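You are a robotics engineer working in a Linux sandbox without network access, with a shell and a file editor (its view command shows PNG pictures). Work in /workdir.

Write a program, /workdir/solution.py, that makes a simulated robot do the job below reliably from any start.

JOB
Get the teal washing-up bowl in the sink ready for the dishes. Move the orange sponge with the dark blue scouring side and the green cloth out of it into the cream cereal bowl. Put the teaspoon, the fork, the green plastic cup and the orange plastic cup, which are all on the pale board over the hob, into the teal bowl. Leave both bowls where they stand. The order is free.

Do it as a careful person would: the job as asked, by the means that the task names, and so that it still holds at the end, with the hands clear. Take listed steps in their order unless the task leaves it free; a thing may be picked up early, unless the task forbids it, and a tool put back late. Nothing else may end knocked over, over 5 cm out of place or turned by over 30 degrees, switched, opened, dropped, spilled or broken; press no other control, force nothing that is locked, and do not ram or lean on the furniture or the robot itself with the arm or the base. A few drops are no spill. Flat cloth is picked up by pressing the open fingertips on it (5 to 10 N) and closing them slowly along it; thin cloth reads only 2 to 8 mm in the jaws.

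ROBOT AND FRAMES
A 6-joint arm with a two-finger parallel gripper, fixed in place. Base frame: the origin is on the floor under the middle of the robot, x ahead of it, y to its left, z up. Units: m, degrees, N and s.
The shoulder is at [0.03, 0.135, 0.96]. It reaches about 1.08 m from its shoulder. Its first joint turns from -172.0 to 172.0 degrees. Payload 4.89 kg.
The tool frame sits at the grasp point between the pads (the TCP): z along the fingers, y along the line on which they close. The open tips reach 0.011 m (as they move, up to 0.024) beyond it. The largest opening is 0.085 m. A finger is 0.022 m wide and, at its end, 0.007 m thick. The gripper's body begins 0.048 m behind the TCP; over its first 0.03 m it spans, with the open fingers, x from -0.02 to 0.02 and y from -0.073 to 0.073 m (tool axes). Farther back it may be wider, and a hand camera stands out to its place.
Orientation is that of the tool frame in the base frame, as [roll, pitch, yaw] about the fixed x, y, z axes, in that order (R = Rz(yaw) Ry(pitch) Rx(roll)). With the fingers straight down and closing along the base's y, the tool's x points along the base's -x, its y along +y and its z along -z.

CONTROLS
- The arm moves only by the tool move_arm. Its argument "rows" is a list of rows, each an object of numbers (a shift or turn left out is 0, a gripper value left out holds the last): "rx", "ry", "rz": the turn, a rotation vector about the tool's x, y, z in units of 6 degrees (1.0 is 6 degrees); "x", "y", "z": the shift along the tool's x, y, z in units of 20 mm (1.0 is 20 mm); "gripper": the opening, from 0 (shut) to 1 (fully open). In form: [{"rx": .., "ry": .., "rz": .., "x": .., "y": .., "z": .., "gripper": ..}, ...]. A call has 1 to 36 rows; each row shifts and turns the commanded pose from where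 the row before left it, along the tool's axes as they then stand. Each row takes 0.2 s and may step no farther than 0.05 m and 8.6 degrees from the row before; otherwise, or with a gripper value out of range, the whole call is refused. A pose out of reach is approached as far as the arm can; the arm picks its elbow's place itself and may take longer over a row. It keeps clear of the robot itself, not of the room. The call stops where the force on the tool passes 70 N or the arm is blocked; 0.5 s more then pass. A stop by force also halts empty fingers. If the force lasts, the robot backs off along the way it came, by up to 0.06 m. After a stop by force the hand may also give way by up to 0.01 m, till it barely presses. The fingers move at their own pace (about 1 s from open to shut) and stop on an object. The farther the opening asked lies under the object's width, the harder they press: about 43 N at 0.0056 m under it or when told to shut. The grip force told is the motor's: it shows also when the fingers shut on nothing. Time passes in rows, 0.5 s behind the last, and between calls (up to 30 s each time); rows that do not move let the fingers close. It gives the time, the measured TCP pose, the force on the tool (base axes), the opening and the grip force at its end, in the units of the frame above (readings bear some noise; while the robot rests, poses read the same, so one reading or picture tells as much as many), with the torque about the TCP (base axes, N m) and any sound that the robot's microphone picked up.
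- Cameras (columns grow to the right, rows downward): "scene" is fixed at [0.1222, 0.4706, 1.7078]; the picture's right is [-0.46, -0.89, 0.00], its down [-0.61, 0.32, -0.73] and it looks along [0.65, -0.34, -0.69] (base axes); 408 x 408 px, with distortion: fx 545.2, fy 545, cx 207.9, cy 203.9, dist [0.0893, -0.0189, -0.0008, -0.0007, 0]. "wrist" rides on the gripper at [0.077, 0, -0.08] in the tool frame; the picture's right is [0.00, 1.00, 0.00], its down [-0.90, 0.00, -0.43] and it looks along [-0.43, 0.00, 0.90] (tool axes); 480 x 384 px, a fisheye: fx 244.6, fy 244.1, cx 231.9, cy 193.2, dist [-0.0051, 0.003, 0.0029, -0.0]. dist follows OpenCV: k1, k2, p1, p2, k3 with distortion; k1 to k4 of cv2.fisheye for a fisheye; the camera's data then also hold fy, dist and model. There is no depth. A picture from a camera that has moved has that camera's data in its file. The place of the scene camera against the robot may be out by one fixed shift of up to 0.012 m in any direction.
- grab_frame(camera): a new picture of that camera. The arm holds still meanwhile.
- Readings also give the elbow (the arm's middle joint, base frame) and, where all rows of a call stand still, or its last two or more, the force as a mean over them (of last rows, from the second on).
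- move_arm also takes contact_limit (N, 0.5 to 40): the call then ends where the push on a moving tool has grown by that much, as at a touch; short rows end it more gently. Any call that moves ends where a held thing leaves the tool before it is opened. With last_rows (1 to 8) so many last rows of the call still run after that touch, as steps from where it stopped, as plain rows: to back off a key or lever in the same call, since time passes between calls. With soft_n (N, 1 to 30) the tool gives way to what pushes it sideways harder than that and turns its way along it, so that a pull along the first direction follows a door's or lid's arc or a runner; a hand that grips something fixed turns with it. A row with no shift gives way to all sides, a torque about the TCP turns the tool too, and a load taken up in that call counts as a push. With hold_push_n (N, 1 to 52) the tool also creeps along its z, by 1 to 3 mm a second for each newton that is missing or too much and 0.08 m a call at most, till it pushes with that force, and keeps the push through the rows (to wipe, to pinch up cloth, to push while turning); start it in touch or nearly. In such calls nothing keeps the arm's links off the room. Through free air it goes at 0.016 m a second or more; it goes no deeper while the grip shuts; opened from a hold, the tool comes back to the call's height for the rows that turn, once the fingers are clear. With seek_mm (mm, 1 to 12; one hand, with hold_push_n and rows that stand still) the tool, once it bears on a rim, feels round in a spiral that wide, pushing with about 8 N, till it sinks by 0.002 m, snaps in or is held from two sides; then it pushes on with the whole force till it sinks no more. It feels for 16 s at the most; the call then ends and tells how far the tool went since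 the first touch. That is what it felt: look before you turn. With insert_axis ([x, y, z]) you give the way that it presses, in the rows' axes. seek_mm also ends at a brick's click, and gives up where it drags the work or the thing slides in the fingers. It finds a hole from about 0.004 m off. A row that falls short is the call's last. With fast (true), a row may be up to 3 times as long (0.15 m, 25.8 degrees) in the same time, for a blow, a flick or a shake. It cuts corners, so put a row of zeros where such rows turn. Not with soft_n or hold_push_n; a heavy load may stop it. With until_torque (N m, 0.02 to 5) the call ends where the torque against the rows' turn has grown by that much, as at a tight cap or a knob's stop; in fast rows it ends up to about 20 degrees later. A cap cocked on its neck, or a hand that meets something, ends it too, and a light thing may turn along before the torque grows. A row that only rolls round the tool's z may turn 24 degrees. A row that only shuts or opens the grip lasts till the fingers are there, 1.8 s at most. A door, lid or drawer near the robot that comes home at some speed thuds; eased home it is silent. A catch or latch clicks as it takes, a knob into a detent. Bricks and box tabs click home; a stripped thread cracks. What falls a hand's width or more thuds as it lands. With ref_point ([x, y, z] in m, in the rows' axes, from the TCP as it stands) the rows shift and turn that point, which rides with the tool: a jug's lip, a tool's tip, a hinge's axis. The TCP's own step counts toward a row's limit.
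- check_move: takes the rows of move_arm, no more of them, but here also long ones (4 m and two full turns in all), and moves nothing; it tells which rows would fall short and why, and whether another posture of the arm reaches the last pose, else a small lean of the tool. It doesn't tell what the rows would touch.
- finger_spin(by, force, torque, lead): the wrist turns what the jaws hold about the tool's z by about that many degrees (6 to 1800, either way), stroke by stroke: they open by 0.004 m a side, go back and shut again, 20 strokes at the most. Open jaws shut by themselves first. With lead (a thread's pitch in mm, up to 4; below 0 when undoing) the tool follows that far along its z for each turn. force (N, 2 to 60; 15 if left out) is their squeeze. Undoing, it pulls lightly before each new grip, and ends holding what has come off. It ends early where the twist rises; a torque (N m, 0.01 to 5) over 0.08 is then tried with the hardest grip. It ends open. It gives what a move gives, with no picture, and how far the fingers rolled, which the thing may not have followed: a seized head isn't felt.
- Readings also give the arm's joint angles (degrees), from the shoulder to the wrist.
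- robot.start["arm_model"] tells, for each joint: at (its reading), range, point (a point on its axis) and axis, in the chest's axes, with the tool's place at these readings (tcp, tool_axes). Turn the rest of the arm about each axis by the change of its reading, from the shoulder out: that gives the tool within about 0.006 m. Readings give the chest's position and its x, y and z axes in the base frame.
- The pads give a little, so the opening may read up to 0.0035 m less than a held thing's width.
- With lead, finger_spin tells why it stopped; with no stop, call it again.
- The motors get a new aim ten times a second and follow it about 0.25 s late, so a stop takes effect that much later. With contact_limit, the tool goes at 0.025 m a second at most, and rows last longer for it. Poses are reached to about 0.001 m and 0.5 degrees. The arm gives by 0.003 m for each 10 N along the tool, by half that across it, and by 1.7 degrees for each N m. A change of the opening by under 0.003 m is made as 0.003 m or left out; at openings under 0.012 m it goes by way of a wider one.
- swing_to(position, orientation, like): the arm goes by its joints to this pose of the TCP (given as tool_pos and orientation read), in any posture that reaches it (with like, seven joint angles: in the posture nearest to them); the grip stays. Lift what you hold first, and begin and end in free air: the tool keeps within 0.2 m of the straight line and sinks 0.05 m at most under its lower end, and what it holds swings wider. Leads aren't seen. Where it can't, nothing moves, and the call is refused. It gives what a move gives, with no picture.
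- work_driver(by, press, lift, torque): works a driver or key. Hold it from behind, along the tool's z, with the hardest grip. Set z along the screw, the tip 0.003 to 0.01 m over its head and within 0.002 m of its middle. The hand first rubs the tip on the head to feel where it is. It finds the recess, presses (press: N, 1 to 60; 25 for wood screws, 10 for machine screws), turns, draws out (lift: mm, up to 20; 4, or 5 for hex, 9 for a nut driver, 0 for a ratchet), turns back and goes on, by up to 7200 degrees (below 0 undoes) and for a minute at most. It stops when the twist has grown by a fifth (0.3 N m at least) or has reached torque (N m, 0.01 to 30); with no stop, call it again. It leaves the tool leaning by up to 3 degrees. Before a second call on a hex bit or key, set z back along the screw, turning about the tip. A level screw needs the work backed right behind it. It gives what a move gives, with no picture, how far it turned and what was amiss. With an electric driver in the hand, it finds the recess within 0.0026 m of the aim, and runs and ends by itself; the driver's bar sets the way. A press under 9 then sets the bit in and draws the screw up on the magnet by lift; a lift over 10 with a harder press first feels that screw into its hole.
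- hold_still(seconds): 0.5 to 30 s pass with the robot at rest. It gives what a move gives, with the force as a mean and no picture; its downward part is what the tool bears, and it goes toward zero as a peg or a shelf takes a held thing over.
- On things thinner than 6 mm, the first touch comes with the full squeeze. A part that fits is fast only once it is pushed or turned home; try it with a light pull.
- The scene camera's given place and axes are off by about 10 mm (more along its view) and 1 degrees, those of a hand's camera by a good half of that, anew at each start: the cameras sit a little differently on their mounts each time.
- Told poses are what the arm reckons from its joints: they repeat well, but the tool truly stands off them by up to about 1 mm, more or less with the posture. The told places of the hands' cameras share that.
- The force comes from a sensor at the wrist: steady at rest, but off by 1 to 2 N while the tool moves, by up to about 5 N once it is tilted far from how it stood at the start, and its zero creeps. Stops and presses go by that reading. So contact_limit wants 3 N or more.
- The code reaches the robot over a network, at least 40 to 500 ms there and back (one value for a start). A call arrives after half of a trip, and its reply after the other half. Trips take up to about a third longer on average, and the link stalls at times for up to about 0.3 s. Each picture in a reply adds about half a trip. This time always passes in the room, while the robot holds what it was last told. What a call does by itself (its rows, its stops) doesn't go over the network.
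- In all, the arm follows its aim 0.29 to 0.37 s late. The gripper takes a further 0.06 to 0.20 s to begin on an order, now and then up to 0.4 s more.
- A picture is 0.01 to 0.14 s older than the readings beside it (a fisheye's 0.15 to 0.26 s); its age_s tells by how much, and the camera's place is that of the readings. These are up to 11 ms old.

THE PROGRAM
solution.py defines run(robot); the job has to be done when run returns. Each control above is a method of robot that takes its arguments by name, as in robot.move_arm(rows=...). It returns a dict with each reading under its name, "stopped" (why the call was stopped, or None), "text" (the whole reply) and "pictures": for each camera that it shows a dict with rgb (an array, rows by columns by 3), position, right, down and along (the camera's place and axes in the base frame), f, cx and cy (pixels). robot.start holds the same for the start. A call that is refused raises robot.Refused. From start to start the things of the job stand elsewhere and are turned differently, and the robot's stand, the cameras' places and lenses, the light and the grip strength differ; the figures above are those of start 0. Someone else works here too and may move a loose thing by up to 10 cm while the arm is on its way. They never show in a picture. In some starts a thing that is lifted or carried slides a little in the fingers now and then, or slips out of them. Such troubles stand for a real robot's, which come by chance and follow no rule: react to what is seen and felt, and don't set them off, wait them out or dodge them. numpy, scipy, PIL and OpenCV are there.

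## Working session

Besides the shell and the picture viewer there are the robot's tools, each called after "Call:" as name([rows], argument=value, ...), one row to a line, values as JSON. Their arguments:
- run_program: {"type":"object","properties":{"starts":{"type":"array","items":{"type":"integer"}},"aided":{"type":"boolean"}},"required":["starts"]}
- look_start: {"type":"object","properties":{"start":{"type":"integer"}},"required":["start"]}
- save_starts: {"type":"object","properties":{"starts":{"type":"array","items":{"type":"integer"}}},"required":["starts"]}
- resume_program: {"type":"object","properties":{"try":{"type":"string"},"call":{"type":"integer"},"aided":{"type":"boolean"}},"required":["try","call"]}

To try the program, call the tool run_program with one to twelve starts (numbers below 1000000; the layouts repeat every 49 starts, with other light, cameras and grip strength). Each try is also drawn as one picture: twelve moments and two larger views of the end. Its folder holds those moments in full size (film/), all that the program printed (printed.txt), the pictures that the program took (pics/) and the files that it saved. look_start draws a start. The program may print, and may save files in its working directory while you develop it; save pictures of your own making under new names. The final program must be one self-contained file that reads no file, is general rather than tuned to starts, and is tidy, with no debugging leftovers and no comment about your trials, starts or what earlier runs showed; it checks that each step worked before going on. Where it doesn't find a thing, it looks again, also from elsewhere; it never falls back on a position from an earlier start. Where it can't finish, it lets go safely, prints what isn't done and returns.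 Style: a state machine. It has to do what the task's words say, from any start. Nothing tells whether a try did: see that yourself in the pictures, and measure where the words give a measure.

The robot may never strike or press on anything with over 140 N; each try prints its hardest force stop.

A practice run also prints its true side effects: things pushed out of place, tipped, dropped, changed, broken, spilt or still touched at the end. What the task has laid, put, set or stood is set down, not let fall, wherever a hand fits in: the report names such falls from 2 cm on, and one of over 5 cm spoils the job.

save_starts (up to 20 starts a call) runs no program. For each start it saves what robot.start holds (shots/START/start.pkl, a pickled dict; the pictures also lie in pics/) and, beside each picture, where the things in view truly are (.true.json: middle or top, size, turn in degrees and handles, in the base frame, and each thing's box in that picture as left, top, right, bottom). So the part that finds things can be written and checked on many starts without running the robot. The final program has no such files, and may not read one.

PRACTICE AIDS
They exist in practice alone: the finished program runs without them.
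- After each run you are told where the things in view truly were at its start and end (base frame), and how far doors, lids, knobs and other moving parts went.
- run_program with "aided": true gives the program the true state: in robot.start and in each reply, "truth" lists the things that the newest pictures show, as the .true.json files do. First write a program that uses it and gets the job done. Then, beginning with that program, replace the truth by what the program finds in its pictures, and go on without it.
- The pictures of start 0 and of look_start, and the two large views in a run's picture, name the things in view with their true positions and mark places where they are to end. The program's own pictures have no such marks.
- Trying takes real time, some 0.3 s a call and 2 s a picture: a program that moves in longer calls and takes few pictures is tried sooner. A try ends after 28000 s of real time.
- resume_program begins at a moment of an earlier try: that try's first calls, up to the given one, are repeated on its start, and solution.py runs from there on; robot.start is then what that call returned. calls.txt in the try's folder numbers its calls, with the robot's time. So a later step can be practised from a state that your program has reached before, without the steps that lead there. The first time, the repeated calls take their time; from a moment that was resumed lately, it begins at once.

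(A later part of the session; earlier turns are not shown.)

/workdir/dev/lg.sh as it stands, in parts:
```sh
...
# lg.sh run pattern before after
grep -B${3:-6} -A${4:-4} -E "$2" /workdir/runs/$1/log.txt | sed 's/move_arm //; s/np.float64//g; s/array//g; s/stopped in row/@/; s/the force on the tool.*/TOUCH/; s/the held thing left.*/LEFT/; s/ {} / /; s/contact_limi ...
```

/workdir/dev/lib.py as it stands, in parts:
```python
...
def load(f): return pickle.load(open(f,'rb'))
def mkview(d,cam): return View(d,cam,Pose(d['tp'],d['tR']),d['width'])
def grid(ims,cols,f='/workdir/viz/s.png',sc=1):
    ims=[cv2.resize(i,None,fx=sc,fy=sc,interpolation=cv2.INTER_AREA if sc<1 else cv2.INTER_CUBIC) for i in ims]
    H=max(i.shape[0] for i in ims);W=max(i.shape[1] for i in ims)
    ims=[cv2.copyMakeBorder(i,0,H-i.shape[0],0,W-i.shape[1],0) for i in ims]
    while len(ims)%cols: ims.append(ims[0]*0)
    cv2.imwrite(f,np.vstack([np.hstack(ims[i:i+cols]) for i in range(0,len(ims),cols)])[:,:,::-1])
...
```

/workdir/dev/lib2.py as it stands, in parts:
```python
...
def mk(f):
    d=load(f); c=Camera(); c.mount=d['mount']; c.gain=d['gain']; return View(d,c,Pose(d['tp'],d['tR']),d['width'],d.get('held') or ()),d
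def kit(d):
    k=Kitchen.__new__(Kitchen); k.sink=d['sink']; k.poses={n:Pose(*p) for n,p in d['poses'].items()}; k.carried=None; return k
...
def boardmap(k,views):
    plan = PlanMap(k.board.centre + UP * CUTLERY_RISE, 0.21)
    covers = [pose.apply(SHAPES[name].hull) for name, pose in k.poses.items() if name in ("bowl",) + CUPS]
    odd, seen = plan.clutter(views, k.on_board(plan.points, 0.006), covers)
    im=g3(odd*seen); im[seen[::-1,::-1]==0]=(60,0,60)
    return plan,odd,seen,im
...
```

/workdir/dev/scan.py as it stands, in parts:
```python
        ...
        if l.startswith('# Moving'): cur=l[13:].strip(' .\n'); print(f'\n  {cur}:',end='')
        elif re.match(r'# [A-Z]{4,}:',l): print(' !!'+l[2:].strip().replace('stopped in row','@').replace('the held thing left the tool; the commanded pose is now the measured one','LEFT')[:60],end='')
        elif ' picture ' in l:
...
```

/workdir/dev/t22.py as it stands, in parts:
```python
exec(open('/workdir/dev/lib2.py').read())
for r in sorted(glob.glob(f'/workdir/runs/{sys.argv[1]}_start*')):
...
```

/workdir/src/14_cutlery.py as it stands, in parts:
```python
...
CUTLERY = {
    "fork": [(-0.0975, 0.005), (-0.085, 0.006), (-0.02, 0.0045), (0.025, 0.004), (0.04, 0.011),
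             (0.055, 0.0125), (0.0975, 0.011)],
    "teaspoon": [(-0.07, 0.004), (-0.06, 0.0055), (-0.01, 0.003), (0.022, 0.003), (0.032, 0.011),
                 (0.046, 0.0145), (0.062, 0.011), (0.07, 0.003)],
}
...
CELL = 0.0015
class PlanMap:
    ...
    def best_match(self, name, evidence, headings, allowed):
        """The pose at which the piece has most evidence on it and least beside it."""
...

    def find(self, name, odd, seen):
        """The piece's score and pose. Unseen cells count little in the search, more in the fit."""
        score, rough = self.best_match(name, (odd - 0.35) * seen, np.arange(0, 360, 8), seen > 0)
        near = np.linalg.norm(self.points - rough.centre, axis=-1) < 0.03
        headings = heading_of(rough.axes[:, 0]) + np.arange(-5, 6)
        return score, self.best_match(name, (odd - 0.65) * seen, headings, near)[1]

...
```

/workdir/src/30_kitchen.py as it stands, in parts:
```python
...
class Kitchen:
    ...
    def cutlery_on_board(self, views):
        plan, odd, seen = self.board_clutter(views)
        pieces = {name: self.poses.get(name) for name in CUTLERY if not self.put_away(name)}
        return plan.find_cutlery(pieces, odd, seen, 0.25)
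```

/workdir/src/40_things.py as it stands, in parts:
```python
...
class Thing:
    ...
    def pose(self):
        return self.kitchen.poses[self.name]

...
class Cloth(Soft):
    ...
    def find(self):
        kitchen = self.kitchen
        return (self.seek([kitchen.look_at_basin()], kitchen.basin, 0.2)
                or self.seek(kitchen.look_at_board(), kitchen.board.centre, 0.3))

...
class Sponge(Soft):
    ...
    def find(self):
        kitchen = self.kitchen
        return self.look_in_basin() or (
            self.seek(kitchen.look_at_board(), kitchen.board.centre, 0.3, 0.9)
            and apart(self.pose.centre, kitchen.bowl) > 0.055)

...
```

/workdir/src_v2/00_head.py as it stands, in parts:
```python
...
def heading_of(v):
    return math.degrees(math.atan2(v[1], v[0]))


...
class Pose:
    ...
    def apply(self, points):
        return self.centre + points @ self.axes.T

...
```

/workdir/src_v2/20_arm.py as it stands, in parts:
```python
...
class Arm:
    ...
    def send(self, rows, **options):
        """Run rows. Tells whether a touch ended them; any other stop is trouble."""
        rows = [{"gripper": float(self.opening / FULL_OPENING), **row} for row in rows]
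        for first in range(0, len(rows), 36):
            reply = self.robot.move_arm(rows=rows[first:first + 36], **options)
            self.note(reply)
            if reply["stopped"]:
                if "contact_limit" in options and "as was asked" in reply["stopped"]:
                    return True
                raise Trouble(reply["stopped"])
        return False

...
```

Call:
run_program(starts=[199,202,206,210,218,228,236,243])

```text
start 199: the program ran to its end; ended at 611 s after 256 calls; force stops 0; side effects: none; picture: runs/028_start199/film.png
truly, at the start (base frame, m): scouring sponge middle [0.895, -0.179, 0.819]; cereal bowl middle [0.717, 0.221, 0.946], turned 169.0 degrees; microfibre cloth middle [0.874, -0.088, 0.792], its own corners [[0.818, -0.024, 0.842], [0.789, -0.16, 0.805], [0.925, -0.096, 0.812], [0.947, -0.06, 0.824]], 41% lying open; teaspoon middle [0.86, 0.343, 0.919], turned -175.0 degrees; washing-up bowl middle [0.866, -0.111, 0.824], turned -87.0 degrees; fork middle [0.725, 0.434, 0.923], turned 2.0 degrees; plastic cup middle [0.929, 0.21, 0.962], turned 94.0 degrees; plastic cup middle [0.903, 0.428, 0.962], turned -53.0 degrees
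truly, at the end (base frame, m): scouring sponge middle [0.721, 0.193, 0.975]; cereal bowl middle [0.721, 0.23, 0.946], turned 167.0 degrees; microfibre cloth middle [0.726, 0.25, 0.962], its own corners [[0.684, 0.257, 0.937], [0.694, 0.24, 0.931], [0.756, 0.275, 0.964], [0.744, 0.265, 0.932]], 16% lying open; teaspoon middle [0.86, 0.343, 0.919], turned -175.0 degrees; washing-up bowl middle [0.873, -0.123, 0.824], turned -89.0 degrees; fork middle [0.87, -0.129, 0.812], turned 100.0 degrees; plastic cup middle [0.824, -0.123, 0.824], turned 72.0 degrees; plastic cup middle [0.92, -0.109, 0.824], turned -88.0 degrees
truly, parts that move: flame guard turns from 0 (shut) to 94 (open) degrees: 94 at the start, 94 to 94 on the way, 94 at the end; rear ring knob turns from 0 (shut) to 150 (open) degrees: 0 at the start, 0 to 0 on the way, 0 at the end; front ring knob turns from 0 (shut) to 150 (open) degrees: 0 at the start, 0 to 0 on the way, 0 at the end; large ring knob turns from 0 (shut) to 150 (open) degrees: 0 at the start, 0 to 0 on the way, 0 at the end; folding leaf turns from 0 (shut) to 165 (open) degrees: -0 at the start, -0 to -0 on the way, -0 at the end; sink plug's pull ring turns from 0 (shut) to 180 (open) degrees: -0 at the start, -0 to -0 on the way, -0 at the end; tap spout turns from 0 (shut) to 90 (open) degrees: 0 at the start, 0 to 0 on the way, 0 at the end; hot tap turns from 0 (shut) to 120 (open) degrees: 0 at the start, 0 to 0 on the way, 0 at the end
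GRASP: the fork is no longer where it was
GRASP: the fork is no longer under the fingers
GRASP: the fork is no longer under the fingers
GRASP: the fork is no longer under the fingers
GRASP: the fork is no longer under the fingers
GRASP: the fork is no longer under the fingers
GRASP: the fork is no longer under the fingers
GRASP: the fork is no longer under the fingers
GRASP: the fork is no longer under the fingers
Not done, not seen in its bowl: fork.

start 202: the program ran to its end; ended at 319 s after 143 calls; force stops 0; side effects: none; picture: runs/028_start202/film.png
truly, at the start (base frame, m): scouring sponge middle [0.945, -0.279, 0.819]; cereal bowl middle [0.805, 0.127, 0.946], turned -11.0 degrees; microfibre cloth middle [0.924, -0.188, 0.792], its own corners [[0.868, -0.124, 0.842], [0.839, -0.26, 0.805], [0.975, -0.196, 0.812], [0.997, -0.16, 0.824]], 41% lying open; teaspoon middle [0.899, 0.339, 0.919], turned 87.0 degrees; washing-up bowl middle [0.916, -0.211, 0.824], turned -87.0 degrees; fork middle [0.763, 0.377, 0.923], turned -160.0 degrees; plastic cup middle [0.954, 0.098, 0.962], turned -4.0 degrees; plastic cup middle [0.988, 0.285, 0.962], turned -98.0 degrees
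truly, at the end (base frame, m): scouring sponge middle [0.8, 0.107, 0.975]; cereal bowl middle [0.806, 0.138, 0.946], turned -12.0 degrees; microfibre cloth middle [0.814, 0.167, 0.966], its own corners [[0.762, 0.149, 0.936], [0.786, 0.133, 0.923], [0.832, 0.154, 0.923], [0.819, 0.224, 0.969]], 20% lying open; teaspoon middle [0.915, -0.209, 0.781], turned 102.0 degrees; washing-up bowl middle [0.916, -0.21, 0.824], turned -87.0 degrees; fork middle [0.916, -0.211, 0.818], turned 101.0 degrees; plastic cup middle [0.871, -0.222, 0.824], turned -7.0 degrees; plastic cup middle [0.964, -0.194, 0.824], turned -133.0 degrees; hob cover board middle [0.837, 0.229, 0.906], turned -93.0 degrees
truly, parts that move: flame guard turns from 0 (shut) to 94 (open) degrees: 94 at the start, 94 to 94 on the way, 94 at the end; front ring knob turns from 0 (shut) to 150 (open) degrees: 0 at the start, 0 to 0 on the way, 0 at the end; rear ring knob turns from 0 (shut) to 150 (open) degrees: 0 at the start, 0 to 0 on the way, 0 at the end; large ring knob turns from 0 (shut) to 150 (open) degrees: 0 at the start, 0 to 0 on the way, 0 at the end; folding leaf turns from 0 (shut) to 165 (open) degrees: -0 at the start, -0 to -0 on the way, -0 at the end; sink plug's pull ring turns from 0 (shut) to 180 (open) degrees: -0 at the start, -0 to -0 on the way, -0 at the end; worktop lid turns from 0 (shut) to 97 (open) degrees: 97 at the start, 97 to 97 on the way, 97 at the end; tap spout turns from 0 (shut) to 90 (open) degrees: 0 at the start, 0 to 0 on the way, 0 at the end
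The job is done.

start 206: the program ran to its end; ended at 298 s after 141 calls; force stops 0; side effects: none; picture: runs/028_start206/film.png
truly, at the start (base frame, m): scouring sponge middle [0.845, -0.229, 0.819]; cereal bowl middle [0.709, 0.16, 0.946], turned 11.0 degrees; microfibre cloth middle [0.824, -0.138, 0.792], its own corners [[0.768, -0.074, 0.842], [0.739, -0.21, 0.805], [0.875, -0.146, 0.812], [0.897, -0.11, 0.824]], 41% lying open; teaspoon middle [0.787, 0.359, 0.919], turned -90.0 degrees; washing-up bowl middle [0.816, -0.16, 0.824], turned -87.0 degrees; fork middle [0.642, 0.388, 0.923], turned -6.0 degrees; plastic cup middle [0.86, 0.18, 0.962], turned -90.0 degrees; plastic cup middle [0.859, 0.393, 0.962], turned -1.0 degrees
truly, at the end (base frame, m): scouring sponge middle [0.713, 0.128, 0.974]; cereal bowl middle [0.711, 0.163, 0.946], turned 10.0 degrees; microfibre cloth middle [0.721, 0.185, 0.968], its own corners [[0.693, 0.181, 0.925], [0.686, 0.123, 0.936], [0.735, 0.173, 0.947], [0.724, 0.201, 0.93]], 21% lying open; teaspoon middle [0.814, -0.157, 0.781], turned -82.0 degrees; washing-up bowl middle [0.815, -0.158, 0.824], turned -87.0 degrees; fork middle [0.816, -0.16, 0.817], turned -79.0 degrees; plastic cup middle [0.768, -0.169, 0.824], turned -94.0 degrees; plastic cup middle [0.865, -0.155, 0.824], turned -39.0 degrees; hob cover board middle [0.737, 0.279, 0.906], turned -93.0 degrees
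truly, parts that move: flame guard turns from 0 (shut) to 94 (open) degrees: 94 at the start, 94 to 94 on the way, 94 at the end; front ring knob turns from 0 (shut) to 150 (open) degrees: 0 at the start, 0 to 0 on the way, 0 at the end; folding leaf turns from 0 (shut) to 165 (open) degrees: -0 at the start, -0 to -0 on the way, -0 at the end; sink plug's pull ring turns from 0 (shut) to 180 (open) degrees: -0 at the start, -0 to -0 on the way, -0 at the end; worktop lid turns from 0 (shut) to 97 (open) degrees: 97 at the start, 97 to 97 on the way, 97 at the end; tap spout turns from 0 (shut) to 90 (open) degrees: 0 at the start, 0 to 0 on the way, 0 at the end; hot tap turns from 0 (shut) to 120 (open) degrees: 0 at the start, 0 to 0 on the way, 0 at the end; cold tap turns from 0 (shut) to 120 (open) degrees: 0 at the start, 0 to 0 on the way, 0 at the end
The job is done.

start 210: the program ran to its end; ended at 627 s after 279 calls; force stops 0; side effects: none; picture: runs/028_start210/film.png
truly, at the start (base frame, m): scouring sponge middle [0.945, -0.179, 0.819]; cereal bowl middle [0.799, 0.206, 0.946], turned -92.0 degrees; microfibre cloth middle [0.924, -0.088, 0.792], its own corners [[0.868, -0.024, 0.842], [0.839, -0.16, 0.805], [0.975, -0.096, 0.812], [0.997, -0.06, 0.824]], 41% lying open; teaspoon middle [0.965, 0.302, 0.919], turned 176.0 degrees; washing-up bowl middle [0.916, -0.111, 0.824], turned -87.0 degrees; fork middle [0.722, 0.353, 0.923], turned -156.0 degrees; plastic cup middle [0.99, 0.211, 0.962], turned -176.0 degrees; plastic cup middle [0.914, 0.449, 0.962], turned -104.0 degrees
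truly, at the end (base frame, m): scouring sponge middle [0.801, 0.178, 0.974]; cereal bowl middle [0.799, 0.209, 0.946], turned -92.0 degrees; microfibre cloth middle [0.81, 0.232, 0.966], its own corners [[0.769, 0.216, 0.924], [0.802, 0.175, 0.926], [0.875, 0.187, 0.984], [0.818, 0.218, 0.923]], 20% lying open; teaspoon middle [0.967, 0.296, 0.919], turned 170.0 degrees; washing-up bowl middle [0.912, -0.106, 0.824], turned -89.0 degrees; fork middle [0.913, -0.098, 0.81], turned 100.0 degrees; plastic cup middle [0.858, -0.098, 0.824], turned 166.0 degrees; plastic cup middle [0.964, -0.106, 0.824], turned -134.0 degrees
truly, parts that move: flame guard turns from 0 (shut) to 94 (open) degrees: 94 at the start, 94 to 94 on the way, 94 at the end; front ring knob turns from 0 (shut) to 150 (open) degrees: 0 at the start, 0 to 0 on the way, 0 at the end; rear ring knob turns from 0 (shut) to 150 (open) degrees: 0 at the start, 0 to 0 on the way, 0 at the end; folding leaf turns from 0 (shut) to 165 (open) degrees: -0 at the start, -0 to -0 on the way, -0 at the end; large ring knob turns from 0 (shut) to 150 (open) degrees: 0 at the start, 0 to 0 on the way, 0 at the end; sink plug's pull ring turns from 0 (shut) to 180 (open) degrees: -0 at the start, -0 to -0 on the way, -0 at the end; worktop lid turns from 0 (shut) to 97 (open) degrees: 97 at the start, 97 to 97 on the way, 97 at the end; tap spout turns from 0 (shut) to 90 (open) degrees: 0 at the start, 0 to 0 on the way, 0 at the end
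GRASP: the teaspoon is no longer where it was
GRASP: the teaspoon is no longer where it was
GRASP: the teaspoon is no longer where it was
GRASP: the teaspoon is no longer where it was
GRASP: the teaspoon is no longer where it was
GRASP: the teaspoon is no longer where it was
PLACE: the arm fell short of its aim
RECOVER: the arm fell short of its aim
PLACE: the arm fell short of its aim
RECOVER: the arm fell short of its aim
PLACE: the arm fell short of its aim
RECOVER: the arm fell short of its aim
Not done, not seen in its bowl: fork.

start 218: the program ran to its end; ended at 302 s after 143 calls; force stops 0; side effects: none; picture: runs/028_start218/film.png
truly, at the start (base frame, m): scouring sponge middle [0.895, -0.229, 0.819]; cereal bowl middle [0.761, 0.157, 0.946], turned -81.0 degrees; microfibre cloth middle [0.874, -0.138, 0.792], its own corners [[0.818, -0.074, 0.842], [0.789, -0.21, 0.805], [0.925, -0.146, 0.812], [0.947, -0.11, 0.824]], 41% lying open; teaspoon middle [0.652, 0.336, 0.919], turned 9.0 degrees; washing-up bowl middle [0.866, -0.161, 0.824], turned -87.0 degrees; fork middle [0.901, 0.417, 0.923], turned 172.0 degrees; plastic cup middle [0.931, 0.123, 0.962], turned -170.0 degrees; plastic cup middle [0.878, 0.329, 0.962], turned -100.0 degrees
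truly, at the end (base frame, m): scouring sponge middle [0.758, 0.133, 0.97]; cereal bowl middle [0.761, 0.162, 0.946], turned -82.0 degrees; microfibre cloth middle [0.768, 0.186, 0.968], its own corners [[0.736, 0.208, 0.946], [0.76, 0.138, 0.923], [0.783, 0.195, 0.929], [0.763, 0.212, 0.939]], 17% lying open; teaspoon middle [0.862, -0.154, 0.781], turned -82.0 degrees; washing-up bowl middle [0.862, -0.156, 0.824], turned -89.0 degrees; fork middle [0.864, -0.153, 0.815], turned 100.0 degrees; plastic cup middle [0.814, -0.155, 0.824], turned 170.0 degrees; plastic cup middle [0.914, -0.157, 0.824], turned -132.0 degrees
truly, parts that move: flame guard turns from 0 (shut) to 94 (open) degrees: 94 at the start, 94 to 94 on the way, 94 at the end; front ring knob turns from 0 (shut) to 150 (open) degrees: 0 at the start, 0 to 0 on the way, 0 at the end; folding leaf turns from 0 (shut) to 165 (open) degrees: -0 at the start, -0 to -0 on the way, -0 at the end; rear ring knob turns from 0 (shut) to 150 (open) degrees: 0 at the start, 0 to 0 on the way, 0 at the end; large ring knob turns from 0 (shut) to 150 (open) degrees: 0 at the start, 0 to 0 on the way, 0 at the end; tap spout turns from 0 (shut) to 90 (open) degrees: 0 at the start, 0 to 0 on the way, 0 at the end; worktop lid turns from 0 (shut) to 97 (open) degrees: 97 at the start, 97 to 97 on the way, 97 at the end; sink plug's pull ring turns from 0 (shut) to 180 (open) degrees: -0 at the start, -0 to -0 on the way, -0 at the end
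The job is done.

start 228: the program ran to its end; ended at 412 s after 169 calls; force stops 0; side effects: none; picture: runs/028_start228/film.png
truly, at the start (base frame, m): scouring sponge middle [0.845, -0.279, 0.819]; cereal bowl middle [0.69, 0.13, 0.946], turned -90.0 degrees; microfibre cloth middle [0.824, -0.188, 0.792], its own corners [[0.768, -0.124, 0.842], [0.739, -0.26, 0.805], [0.875, -0.196, 0.812], [0.897, -0.16, 0.824]], 41% lying open; teaspoon middle [0.635, 0.248, 0.919], turned -5.0 degrees; washing-up bowl middle [0.816, -0.21, 0.824], turned -87.0 degrees; fork middle [0.739, 0.378, 0.923], turned 6.0 degrees; plastic cup middle [0.877, 0.137, 0.962], turned -83.0 degrees; plastic cup middle [0.803, 0.295, 0.962], turned 23.0 degrees
truly, at the end (base frame, m): scouring sponge middle [0.692, 0.102, 0.977]; cereal bowl middle [0.693, 0.136, 0.946], turned -90.0 degrees; microfibre cloth middle [0.693, 0.159, 0.962], its own corners [[0.674, 0.181, 0.941], [0.708, 0.121, 0.923], [0.723, 0.171, 0.936], [0.704, 0.184, 0.938]], 16% lying open; teaspoon middle [0.815, -0.211, 0.781], turned -81.0 degrees; washing-up bowl middle [0.816, -0.213, 0.824], turned -87.0 degrees; fork middle [0.815, -0.213, 0.818], turned 101.0 degrees; plastic cup middle [0.768, -0.213, 0.824], turned -109.0 degrees; plastic cup middle [0.867, -0.214, 0.824], turned -11.0 degrees; hob cover board middle [0.737, 0.229, 0.906], turned -93.0 degrees
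truly, parts that move: flame guard turns from 0 (shut) to 94 (open) degrees: 94 at the start, 94 to 94 on the way, 94 at the end; rear ring knob turns from 0 (shut) to 150 (open) degrees: 0 at the start, 0 to 0 on the way, 0 at the end; front ring knob turns from 0 (shut) to 150 (open) degrees: 0 at the start, 0 to 0 on the way, 0 at the end; large ring knob turns from 0 (shut) to 150 (open) degrees: 0 at the start, 0 to 0 on the way, 0 at the end; folding leaf turns from 0 (shut) to 165 (open) degrees: -0 at the start, -0 to -0 on the way, -0 at the end; sink plug's pull ring turns from 0 (shut) to 180 (open) degrees: -0 at the start, -0 to -0 on the way, -0 at the end; tap spout turns from 0 (shut) to 90 (open) degrees: 0 at the start, 0 to 0 on the way, 0 at the end; hot tap turns from 0 (shut) to 120 (open) degrees: 0 at the start, 0 to 0 on the way, 0 at the end
GRASP: the fingers did not reach the board beside the teaspoon
GRASP: the fingers did not reach the board beside the teaspoon
The job is done.

start 236: the program ran to its end; ended at 294 s after 141 calls; force stops 0; side effects: none; picture: runs/028_start236/film.png
truly, at the start (base frame, m): scouring sponge middle [0.845, -0.179, 0.819]; cereal bowl middle [0.665, 0.223, 0.946], turned -103.0 degrees; microfibre cloth middle [0.824, -0.088, 0.792], its own corners [[0.768, -0.024, 0.842], [0.739, -0.16, 0.805], [0.875, -0.096, 0.812], [0.897, -0.06, 0.824]], 41% lying open; teaspoon middle [0.663, 0.359, 0.919], turned -3.0 degrees; washing-up bowl middle [0.816, -0.111, 0.824], turned -87.0 degrees; fork middle [0.691, 0.501, 0.923], turned -1.0 degrees; plastic cup middle [0.836, 0.24, 0.962], turned -151.0 degrees; plastic cup middle [0.842, 0.356, 0.962], turned 137.0 degrees
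truly, at the end (base frame, m): scouring sponge middle [0.661, 0.198, 0.982]; cereal bowl middle [0.666, 0.232, 0.946], turned -104.0 degrees; microfibre cloth middle [0.668, 0.253, 0.962], its own corners [[0.64, 0.243, 0.925], [0.7, 0.192, 0.942], [0.707, 0.265, 0.945], [0.663, 0.273, 0.931]], 16% lying open; teaspoon middle [0.819, -0.116, 0.781], turned 100.0 degrees; washing-up bowl middle [0.816, -0.111, 0.824], turned -87.0 degrees; fork middle [0.817, -0.111, 0.818], turned -79.0 degrees; plastic cup middle [0.769, -0.111, 0.824], turned -179.0 degrees; plastic cup middle [0.866, -0.11, 0.824], turned 77.0 degrees; hob cover board middle [0.737, 0.329, 0.906], turned -93.0 degrees
truly, parts that move: flame guard turns from 0 (shut) to 94 (open) degrees: 94 at the start, 94 to 94 on the way, 94 at the end; rear ring knob turns from 0 (shut) to 150 (open) degrees: 0 at the start, 0 to 0 on the way, 0 at the end; front ring knob turns from 0 (shut) to 150 (open) degrees: 0 at the start, 0 to 0 on the way, 0 at the end; folding leaf turns from 0 (shut) to 165 (open) degrees: -0 at the start, -0 to -0 on the way, -0 at the end; large ring knob turns from 0 (shut) to 150 (open) degrees: 0 at the start, 0 to 0 on the way, 0 at the end; tap spout turns from 0 (shut) to 90 (open) degrees: 0 at the start, 0 to 0 on the way, 0 at the end; sink plug's pull ring turns from 0 (shut) to 180 (open) degrees: -0 at the start, -0 to -0 on the way, -0 at the end; worktop lid turns from 0 (shut) to 97 (open) degrees: 97 at the start, 97 to 97 on the way, 97 at the end
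The job is done.

start 243: the program ran to its end; ended at 297 s after 141 calls; force stops 0; side effects: none; picture: runs/028_start243/film.png
truly, at the start (base frame, m): scouring sponge middle [0.895, -0.279, 0.819]; cereal bowl middle [0.734, 0.106, 0.946], turned -14.0 degrees; microfibre cloth middle [0.874, -0.188, 0.792], its own corners [[0.818, -0.124, 0.842], [0.789, -0.26, 0.805], [0.925, -0.196, 0.812], [0.947, -0.16, 0.824]], 41% lying open; teaspoon middle [0.798, 0.26, 0.919], turned 16.0 degrees; washing-up bowl middle [0.866, -0.21, 0.824], turned -87.0 degrees; fork middle [0.631, 0.32, 0.923], turned 98.0 degrees; plastic cup middle [0.919, 0.089, 0.962], turned -110.0 degrees; plastic cup middle [0.945, 0.366, 0.962], turned -66.0 degrees
truly, at the end (base frame, m): scouring sponge middle [0.729, 0.075, 0.972]; cereal bowl middle [0.734, 0.108, 0.946], turned -14.0 degrees; microfibre cloth middle [0.74, 0.128, 0.966], its own corners [[0.712, 0.153, 0.939], [0.728, 0.092, 0.923], [0.758, 0.146, 0.934], [0.738, 0.158, 0.938]], 17% lying open; teaspoon middle [0.864, -0.204, 0.781], turned -81.0 degrees; washing-up bowl middle [0.865, -0.207, 0.824], turned -88.0 degrees; fork middle [0.865, -0.205, 0.816], turned 101.0 degrees; plastic cup middle [0.816, -0.209, 0.824], turned -132.0 degrees; plastic cup middle [0.913, -0.209, 0.824], turned -103.0 degrees; hob cover board middle [0.787, 0.229, 0.906], turned -93.0 degrees
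truly, parts that move: flame guard turns from 0 (shut) to 94 (open) degrees: 94 at the start, 94 to 94 on the way, 94 at the end; rear ring knob turns from 0 (shut) to 150 (open) degrees: 0 at the start, 0 to 0 on the way, 0 at the end; front ring knob turns from 0 (shut) to 150 (open) degrees: 0 at the start, 0 to 0 on the way, 0 at the end; large ring knob turns from 0 (shut) to 150 (open) degrees: 0 at the start, 0 to 0 on the way, 0 at the end; folding leaf turns from 0 (shut) to 165 (open) degrees: -0 at the start, -0 to -0 on the way, -0 at the end; sink plug's pull ring turns from 0 (shut) to 180 (open) degrees: -0 at the start, -0 to -0 on the way, -0 at the end; worktop lid turns from 0 (shut) to 97 (open) degrees: 97 at the start, 97 to 97 on the way, 97 at the end; tap spout turns from 0 (shut) to 90 (open) degrees: 0 at the start, 0 to 0 on the way, 0 at the end
The job is done.
```

```bash
cd /workdir && sed -n '/Moving the teaspoon/,$p' runs/028_start199/log.txt | sed 's/move_arm //; s/np.float64//g; s/array//g; s/stopped in row/@/; s/the force on the tool.*/TOUCH/; s/ {} / /; s/contact_limit/cl/' | cut -c1-150 | head -50; cat dev/lib2.py; cat dev/t14.py
```

```text
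# Moving the teaspoon.
58 36 t 143.5 [0.8008, 0.3054, 1.0894] F [-0.9, 0.2, -0.1] w 0.0852 0.0  
59 12 t 146.7 [0.8326, 0.3391, 1.0507] F [-1.1, 0.5, 0.4] w 0.0852 0.0  
60 picture 17 wrist
61 7 t 150.4 [0.7116, 0.4313, 1.0497] F [-1.2, 0.7, 0.4] w 0.0852 0.1  
62 picture 18 wrist
63 22 t 157.1 [0.7772, 0.3254, 1.0502] F [-1.1, 0.3, 0.7] w 0.0852 0.2  
64 picture 19 wrist
65 25 t 164.5 [0.8302, 0.3396, 1.0496] F [-1.0, 0.7, 1.0] w 0.0852 0.0  
66 picture 20 wrist
67 8 t 169.1 [0.7247, 0.4304, 1.0055] F [-1.2, 0.6, 0.9] w 0.0244 0.0  
68 3 t 170.5 [0.7259, 0.4299, 0.9616] F [-0.8, 0.9, 0.7] w 0.0244 0.1  
69 picture 21 wrist
70 7 {'cl': 3.0} t 173.1 [0.7258, 0.43, 0.9358] F [-0.9, 0.2, 1.3] w 0.0244 0.1 @ 7: TOUCH
71 2 t 174.3 [0.7256, 0.43, 0.9379] F [-0.9, 0.2, 0.2] w 0.0244 0.2  
72 1 t 175.9 [0.7256, 0.43, 0.9379] F [-1.1, 0.3, 0.5] w 0.0076 35.6  
# grip teaspoon [0.7256 0.43   0.9379] 176 0 -30 pose (([0.7403, 0.4292, 0.919 ]), 176)
73 8 t 178.3 [0.7252, 0.43, 1.0175] F [-0.7, 0.3, -0.6] w 0.0076 35.9  
74 36 t 186.5 [0.8335, -0.1074, 1.1257] F [-1.3, 0.6, 0.2] w 0.0076 36.0  
75 6 t 188.5 [0.8364, -0.1249, 1.0218] F [-0.7, 0.4, 0.2] w 0.0076 35.6  
76 picture 22 wrist
77 10 t 191.7 [0.8679, -0.127, 0.8399] F [-1.0, 1.4, 0.6] w 0.0076 35.3  
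78 10 {'cl': 3.0} t 193.2 [0.8692, -0.1267, 0.83] F [-0.9, 0.6, 0.0] w 0.0076 35.4 @ 4: TOUCH
79 1 t 194.6 [0.8692, -0.1267, 0.8302] F [-0.8, 0.2, 0.2] w 0.024 0.0  
80 9 t 197.2 [0.8349, -0.1119, 1.0002] F [-0.8, 0.4, 0.3] w 0.024 0.1  
81 20 t 202.0 [0.7998, -0.1034, 1.0803] F [-0.7, 1.1, 1.0] w 0.0848 0.0  
82 picture 23 wrist
# Moving the fork.
83 29 t 209.3 [0.7275, 0.4326, 1.0502] F [-1.1, 0.3, 0.5] w 0.0848 0.1  
84 picture 24 wrist
# GRASP: the fork is no longer where it was
85 5 t 211.9 [0.7275, 0.4321, 1.1205] F [-0.7, 0.9, -0.1] w 0.0848 0.1  
# Moving the fork.
86 27 t 218.1 [0.7519, 0.1844, 1.1397] F [-0.3, 0.8, 0.4] w 0.0848 0.0  
87 picture 25 wrist
88 8 t 221.0 [0.774, 0.3676, 1.1403] F [-1.0, 0.1, 0.5] w 0.0848 0.0  
89 picture 26 wrist
90 7 t 223.7 [0.6359, 0.3359, 1.1402] F [-0.7, 0.8, 0.4] w 0.0848 0.0  
91 picture 27 wrist
92 36 t 232.5 [0.792, 0.3389, 1.0914] F [-1.4, 0.6, 1.0] w 0.0848 0.0  
93 10 t 235.3 [0.8272, 0.3395, 1.0504] F [-0.5, 0.6, 0.9] w 0.0848 0.0  
94 picture 28 wrist
95 6 t 238.8 [0.8452, 0.3284, 0.9972] F [-1.0, 0.6, 1.1] w 0.024 0.0  
96 3 t 240.2 [0.8618, 0.3363, 0.9582] F [-1.1, 0.6, 0.7] w 0.024 0.1  
97 picture 29 wrist
# GRASP: the fork is no longer under the fingers
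98 10 t 243.5 [0.8419, 0.3274, 1.12] F [-0.4, 0.5, 0.1] w 0.024 0.0  
# Moving the fork.
99 36 t 252.3 [0.7681, 0.2114, 1.136] F [-0.5, 1.2, 0.3] w 0.0852 0.0  
100 10 t 255.1 [0.7513, 0.1854, 1.1395] F [-0.6, 0.8, 0.5] w 0.0852 0.0  
exec(open('/workdir/dev/lib.py').read())
def mk(f):
    d=load(f); c=Camera(); c.mount=d['mount']; c.gain=d['gain']; return View(d,c,Pose(d['tp'],d['tR']),d['width'],d.get('held') or ()),d
def kit(d):
    k=Kitchen.__new__(Kitchen); k.sink=d['sink']; k.poses={n:Pose(*p) for n,p in d['poses'].items()}; k.carried=None; return k
def g3(a): return (np.clip(a,0,1)[::-1,::-1,None]*np.ones(3)*255).astype(np.uint8)
def boardmap(k,views):
    plan = PlanMap(k.board.centre + UP * CUTLERY_RISE, 0.21)
    covers = [pose.apply(SHAPES[name].hull) for name, pose in k.poses.items() if name in ("bowl",) + CUPS]
    odd, seen = plan.clutter(views, k.on_board(plan.points, 0.006), covers)
    im=g3(odd*seen); im[seen[::-1,::-1]==0]=(60,0,60)
    return plan,odd,seen,im
def basinmap(k,v,z):
    plan = PlanMap(level(k.basin, z), 0.125)
    steel, seen = plan.steel(v, apart(plan.points, k.basin) < 0.12)
    im=g3(steel*seen); im[seen[::-1,::-1]==0]=(60,0,60)
    return plan,steel,seen,im
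exec(open('/workdir/dev/t9.py').read().split("if __name__")[0])
ims=[]
for f in sys.argv[1:]:
    v,d=mk(f'/workdir/runs/{f}_wrist.pkl'); ims+=[(v.rgb*255).clip(0,255).astype(np.uint8),classes(v)]
    T=[t for t in d['truth'] or [] if t['name']=='cereal bowl']
    if T:
        P=v.project(level(T[0]['centre'])+rings([(.066,.975),(.073,.98)],16)); hsv=v.sample(cv2.cvtColor(v.rgb,cv2.COLOR_RGB2HSV),P); print(f,d['gain'].round(2),np.median(hsv[:16],0).round(2),np.median(hsv[16:],0).round(2))
grid(ims,4,sc=.7)
```

View /workdir/runs/028_start199/film.png

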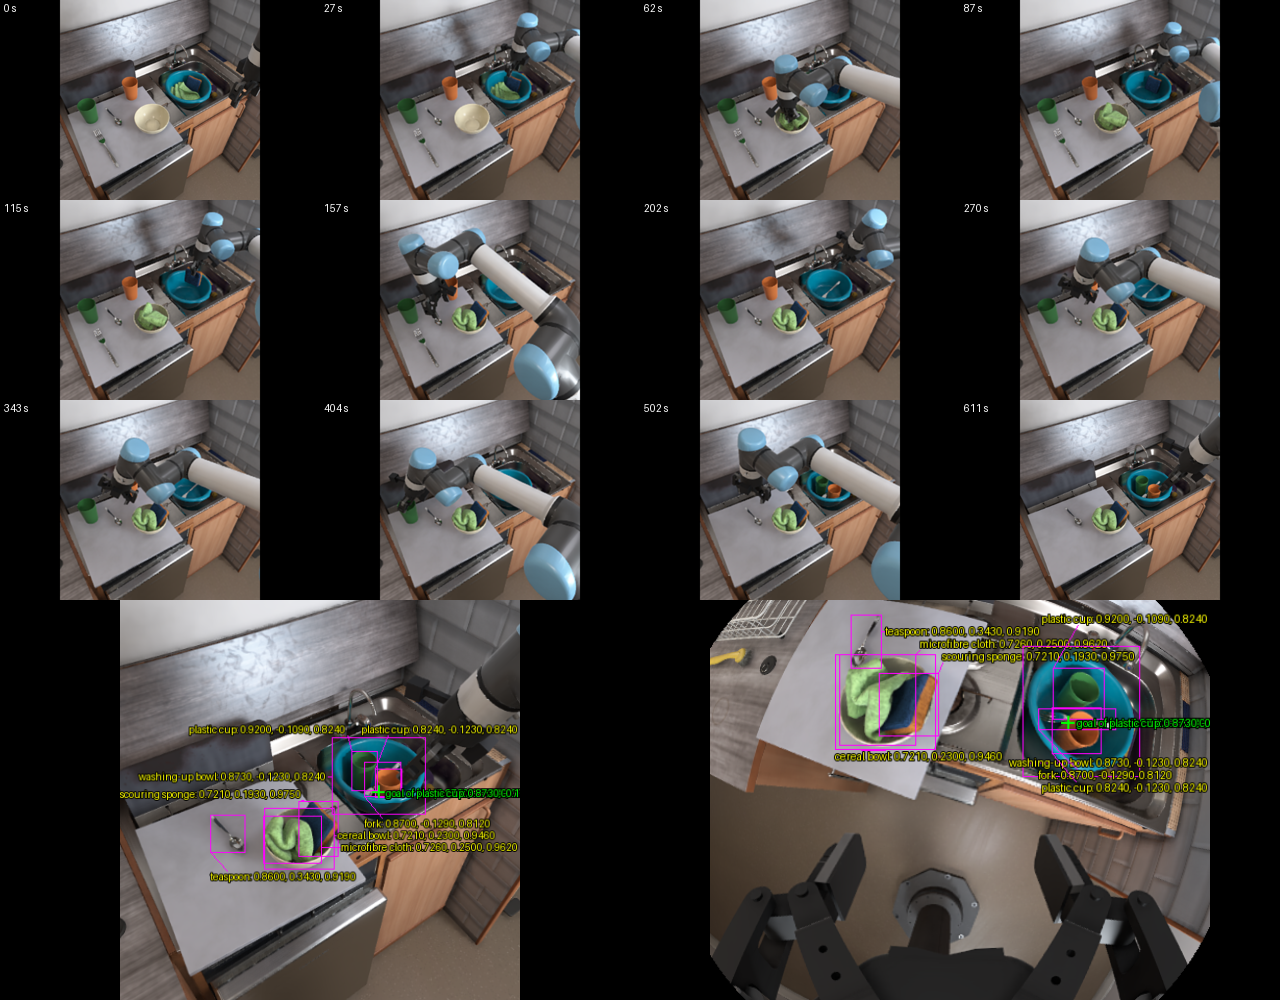

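```bash
cd /workdir && cat dev/lib.py; cat > dev/t23.py <<'E'
exec(open('/workdir/dev/lib2.py').read())
ims=[]
def draw(im,plan,name,pose,col):
    half=np.array(CUTLERY[name]); e=np.vstack([half,half[::-1]*[1,-1]]); P=pose.apply(np.c_[e,0*e[:,0]])
    rc=(P[:,:2]-plan.origin[:2])/CELL; px=(plan.size-1-rc[:,::-1]).round().astype(np.int32)
    cv2.polylines(im,[px],True,col,1)
for f in sys.argv[1:]:
    v,d=mk(f'/workdir/runs/{f}_wrist.pkl'); k=kit(d)
    plan,odd,seen,im=boardmap(k,[v]); im=np.ascontiguousarray(im)
    r=k.cutlery_on_board([v])
    print(f,{n:(p.centre[:2].round(3),round(heading_of(p.axes[:,0]))) for n,p in r.items()},[ (n,round(float(plan.find(n,odd,seen)[0]),2),plan.find(n,odd,seen)[1].centre[:2].round(3)) for n in CUTLERY])
    for n,p in r.items(): draw(im,plan,n,p,(255,0,0) if n=='fork' else (0,255,0))
    ims+=[(v.rgb*255).clip(0,255).astype(np.uint8),cv2.resize(im,(384,384))]
rows=[np.hstack(ims[i:i+4]) for i in range(0,len(ims),4)]
from PIL import Image
Image.fromarray(np.vstack(rows)).resize((int(rows[0].shape[1]*.8),int(384*len(rows)*.8))).save('/workdir/viz/s.png')
E
sed -n '/Moving the teaspoon/,$p' runs/028_start210/log.txt | grep -E '^#|picture' | cut -c1-120 | head -60 | paste -sd' ' | cut -c1-2500; python3 dev/t23.py 028_start199/f{17,18,19,20} 028_start210/f{17,18}
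```

```text
import glob,pickle,json,sys,time
exec(''.join(open(f).read() for f in sorted(glob.glob('/workdir/src/*.py'))))
def load(f): return pickle.load(open(f,'rb'))
def mkview(d,cam): return View(d,cam,Pose(d['tp'],d['tR']),d['width'])
def grid(ims,cols,f='/workdir/viz/s.png',sc=1):
    ims=[cv2.resize(i,None,fx=sc,fy=sc,interpolation=cv2.INTER_AREA if sc<1 else cv2.INTER_CUBIC) for i in ims]
    H=max(i.shape[0] for i in ims);W=max(i.shape[1] for i in ims)
    ims=[cv2.copyMakeBorder(i,0,H-i.shape[0],0,W-i.shape[1],0) for i in ims]
    while len(ims)%cols: ims.append(ims[0]*0)
    cv2.imwrite(f,np.vstack([np.hstack(ims[i:i+cols]) for i in range(0,len(ims),cols)])[:,:,::-1])
PAL=dict(teal=(0,200,200),blue=(0,0,255),green=(0,160,0),lime=(130,255,0),orange=(255,120,0),cream=(255,255,120))
def classes(v):
    im=(v.picture['rgb']*.35).astype(np.uint8)
    for c,p in PAL.items(): im[v.mask((c,))>0]=p
    im[v.clear==0]=v.picture['rgb'][v.clear==0]//2+np.array([70,0,70],np.uint8)
    return im
SURVEYS=[0,6,9,11,13,14,20,22,31,40,44,48]
def survey(s):
    st=load(f'/workdir/runs/014_start{s}/start.pkl'); ds=[load(f) for f in sorted(glob.glob(f'/workdir/runs/014_start{s}/f*.pkl'))]
    T={}
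    for d in ds:
        for t in d['truth']:
            n=t['name']
            if n=='plastic cup': n='orange' if t['centre'][1]-[x for x in st['truth'] if x['name']=='washing-up bowl'][0]['centre'][1]<.39 else 'green'
            T[n]=t
    return st,ds,T
def balance(v,W):
    P=level(W+BOARD_FROM_SINK,BOARD_Z)+corners(np.linspace(-.15,.1,12),np.linspace(-.05,.15,12),[0])
    c=v.sample(v.rgb,v.project(P)); return 1/np.median(c/c.mean(1,keepdims=True),0)
def draw(im,v,shape,pose,col=(255,255,0),sc=1):
    for q in v.project(pose.apply(outline(v,shape,pose)[0])): cv2.circle(im,tuple(((q+.5)*sc).astype(int)),1,col,-1)
# Moving the teaspoon. 61 picture 17 wrist 63 picture 18 wrist # GRASP: the teaspoon is no longer where it was # Moving the teaspoon. 66 picture 19 wrist 68 picture 20 wrist 70 picture 21 wrist 73 picture 22 wrist 75 picture 23 wrist # GRASP: the teaspoon is no longer where it was # Moving the teaspoon. 78 picture 24 wrist 80 picture 25 wrist 82 picture 26 wrist 85 picture 27 wrist 87 picture 28 wrist # GRASP: the teaspoon is no longer where it was # Moving the teaspoon. 90 picture 29 wrist 92 picture 30 wrist 94 picture 31 wrist 97 picture 32 wrist 99 picture 33 wrist # GRASP: the teaspoon is no longer where it was # Moving the teaspoon. 102 picture 34 wrist 104 picture 35 wrist 106 picture 36 wrist 109 picture 37 wrist 111 picture 38 wrist # GRASP: the teaspoon is no longer where it was # Moving the teaspoon. 114 picture 39 wrist 116 picture 40 wrist 118 picture 41 wrist 121 picture 42 wrist 123 picture 43 wrist # GRASP: the teaspoon is no longer where it was # Moving the fork. 126 picture 44 wrist 129 picture 45 wrist # grip fork [0.7317 0.3562 0.938 ] 24 0 141 pose (array([0.7358, 0.3583, 0.919 ]), -156) 135 picture 46 wrist 141 picture 47 wrist # Moving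 the green cup. 143 picture 48 wrist # grip green cup [0.9153 0.4481 0.9897] -144 25 36 pose (array([0.9143, 0.4475, 0.962 ]), 0) 150 picture 49 wrist 156 picture 50 wrist # Moving the orange cup. 158 picture 51 wrist # grip orange cup [0.9909 0.2099 0.9908] -159 25 22 pose (array([0.9904, 0.21  , 0.962 ]), 0) 165 picture 52 wrist 171 picture 53 wrist 173 picture 54 wrist 175 picture 55 wrist 177 picture 56 wrist 179 picture 57 wrist 181 picture 58 wrist
028_start199/f17 {'fork': (array([0.884, 0.344]), -175), 'teaspoon': (array([0.727, 0.429]), 175)} [('fork', 0.37, array([0.884, 0.344])), ('teaspoon', 0.5, array([0.859, 0.342]))]
028_start199/f18 {'fork': (array([0.728, 0.435]), 3), 'teaspoon': (array([0.766, 0.312]), 37)} [('fork', 0.42, array([0.728, 0.435])), ('teaspoon', 0.42, array([0.751, 0.437]))]
028_start199/f19 {'teaspoon': (array([0.856, 0.342]), -175), 'fork': (array([0.727, 0.432]), 2)} [('fork', 0.38, array([0.881, 0.344])), ('teaspoon', 0.54, array([0.856, 0.342]))]
028_start199/f20 {'fork': (array([0.883, 0.344]), -175), 'teaspoon': (array([0.74 , 0.429]), 176)} [('fork', 0.37, array([0.883, 0.344])), ('teaspoon', 0.5, array([0.859, 0.342]))]
028_start210/f17 {'fork': (array([0.989, 0.297]), 176), 'teaspoon': (array([0.778, 0.373]), -157)} [('fork', 0.38, array([0.989, 0.297])), ('teaspoon', 0.51, array([0.964, 0.3  ]))]
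028_start210/f18 {'fork': (array([0.737, 0.358]), -156)} [('fork', 0.48, array([0.737, 0.358])), ('teaspoon', 0.55, array([0.74, 0.36]))]
```

View /workdir/viz/s.png

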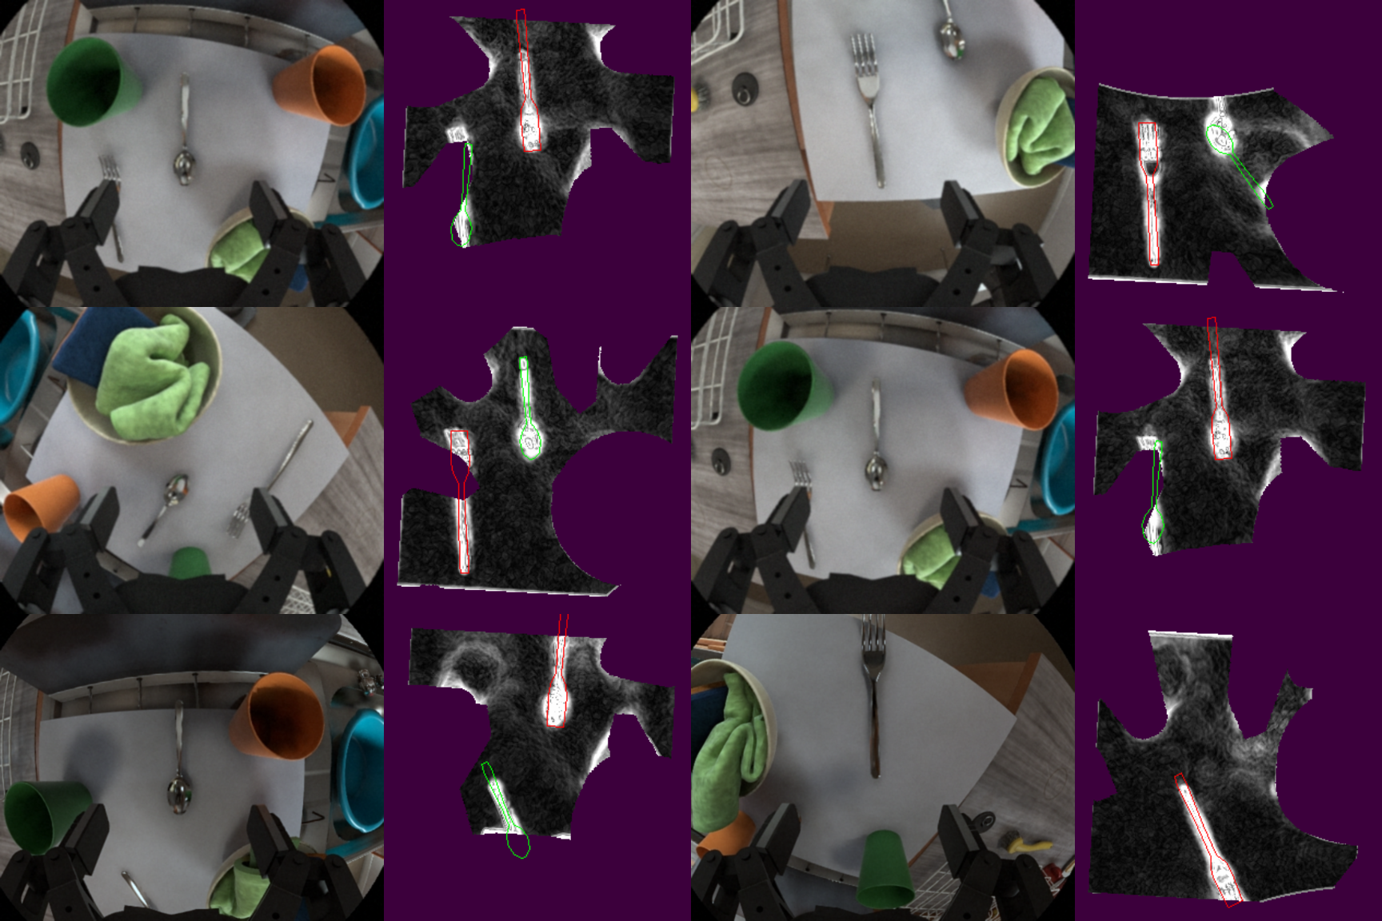

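```bash
cd /workdir && cp -r src src_v3 && python3 - <<'E'
p='src/14_cutlery.py'
s=open(p).read()
i=s.index("    def find(self, name, odd, seen):")
new='''    def settle(self, name, pose, odd, seen):
        """The best pose near this one. Unseen cells count for more here than in the search."""
        near = np.linalg.norm(self.points - pose.centre, axis=-1) < 0.03
        headings = heading_of(pose.axes[:, 0]) + np.arange(-5, 6)
        return self.best_match(name, (odd - 0.65) * seen, headings, near)[1]

    def search(self, name, odd, seen):
        """The piece's best score anywhere, and its pose there."""
        score, rough = self.best_match(name, (odd - 0.35) * seen, np.arange(0, 360, 8), seen > 0)
        return score, self.settle(name, rough, odd, seen)

    def profile(self, name, pose, odd, seen):
        """The clutter on each centimetre of the piece's length; NaN where that is not seen."""
        x, y, _ = np.moveaxis(pose.local(self.points), -1, 0)
        end = round(CUTLERY[name][-1][0] / 0.01)
        stretches = [odd[(abs(x - middle) < 0.008) & (abs(y) < 0.006) & (seen > 0)]
                     for middle in 0.01 * np.arange(1 - end, end)]
        return np.array([cells.mean() if len(cells) > 50 else np.nan for cells in stretches])

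    def bare(self, name, pose, odd, seen):
        """Whether plain surface shows where a stretch of the piece should be."""
        return (self.profile(name, pose, odd, seen)[1:-1] < 0.27).any()

    def beside(self, name, pose):
        """True on the cells that this piece leaves free."""
        local = abs(pose.local(self.points))
        return (local[..., 0] > CUTLERY[name][-1][0] + 0.004) | (local[..., 1] > 0.016)

    def find_cutlery(self, names, odd, seen):
        """Poses of the pieces. Each may claim its clutter first; the deal that explains most wins."""
        deals = []
        for order in itertools.permutations(names):
            left, deal, worth = seen, {}, 0.0
            for name in order:
                score, pose = self.search(name, odd, left)
                profile = self.profile(name, pose, odd, left)
                if score >= 0.25:
                    deal[name] = pose
                    worth += np.nan_to_num(np.minimum(profile, 0.6) - 0.4, nan=-0.07).sum()
                    left = left * self.beside(name, pose)
            deals.append((worth, deal))
        return max(deals, key=lambda d: d[0])[1]


'''
open(p,'w').write(s[:i]+new)
E
cat > dev/t24.py <<'E'
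# multi-view identity test without priors
exec(open('/workdir/dev/lib2.py').read())
import os,re
from multiprocessing import Pool
cv2.setNumThreads(1)
def sets(run):
    fs=sorted(glob.glob(run+'/f*_wrist.pkl'),key=lambda f:int(re.search(r'/f(\d+)_',f)[1])); ds=[]
    for f in fs:
        d=load(f)
        if 'poses' not in d: return []
        ds.append((f,d['tp'][2],d['poses'],d['sink']))
    out=[]
    if len(ds)>8 and 'bowl' in ds[7][2] and not ds[6][2]: out.append(([x[0] for x in ds[2:6]],ds[7][0]))
    for i in range(7,len(ds)-2):
        if all(abs(x[1]-1.14)<.003 for x in ds[i:i+3]): out.append(([x[0] for x in ds[i:i+3]],ds[i][0]))
    return out
def job(a):
    fs,ref=a; dr=load(ref); k=kit(dr); vs=[]; T={}
    for f in fs:
        v,d=mk(f); v.camera.mount=dr['mount']; v.camera.gain=dr['gain']; vs.append(v)
        for t in d['truth'] or []: T[t['name']]=t
    plan,odd,seen,im=boardmap(k,vs)
    return fs[0],plan.origin,odd.astype(np.float16),seen.astype(bool),{n:T[n] for n in CUTLERY if n in T},bool(T),k.sink
if __name__=='__main__':
    A=[s for r in sorted(glob.glob('/workdir/runs/02*_start*')+glob.glob('/workdir/runs/01[5-9]_start*')) for s in sets(r)]
    print(len(A))
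    with Pool(4) as p: R=p.map(job,A)
    pickle.dump(R,open('/workdir/dev/maps.pkl','wb')); print([t for t in R[0][4].values()])
E
nproc; time python3 dev/t24.py
```

```text
2
132
[{'name': 'fork', 'centre': [0.763, 0.377, 0.923], 'size': [0.195, 0.025, 0.022], 'yaw': -160.0, 'tilt': 0, 'foot_top_z': [0.912, 0.934], 'handles': [[0.789, 0.386, 0.919]]}, {'name': 'teaspoon', 'centre': [0.899, 0.339, 0.919], 'size': [0.14, 0.029, 0.014], 'yaw': 87.0, 'tilt': 0, 'foot_top_z': [0.912, 0.926], 'handles': [[0.898, 0.319, 0.919]]}]
real	0m8.660s
user	0m14.588s
sys	0m1.359s
```

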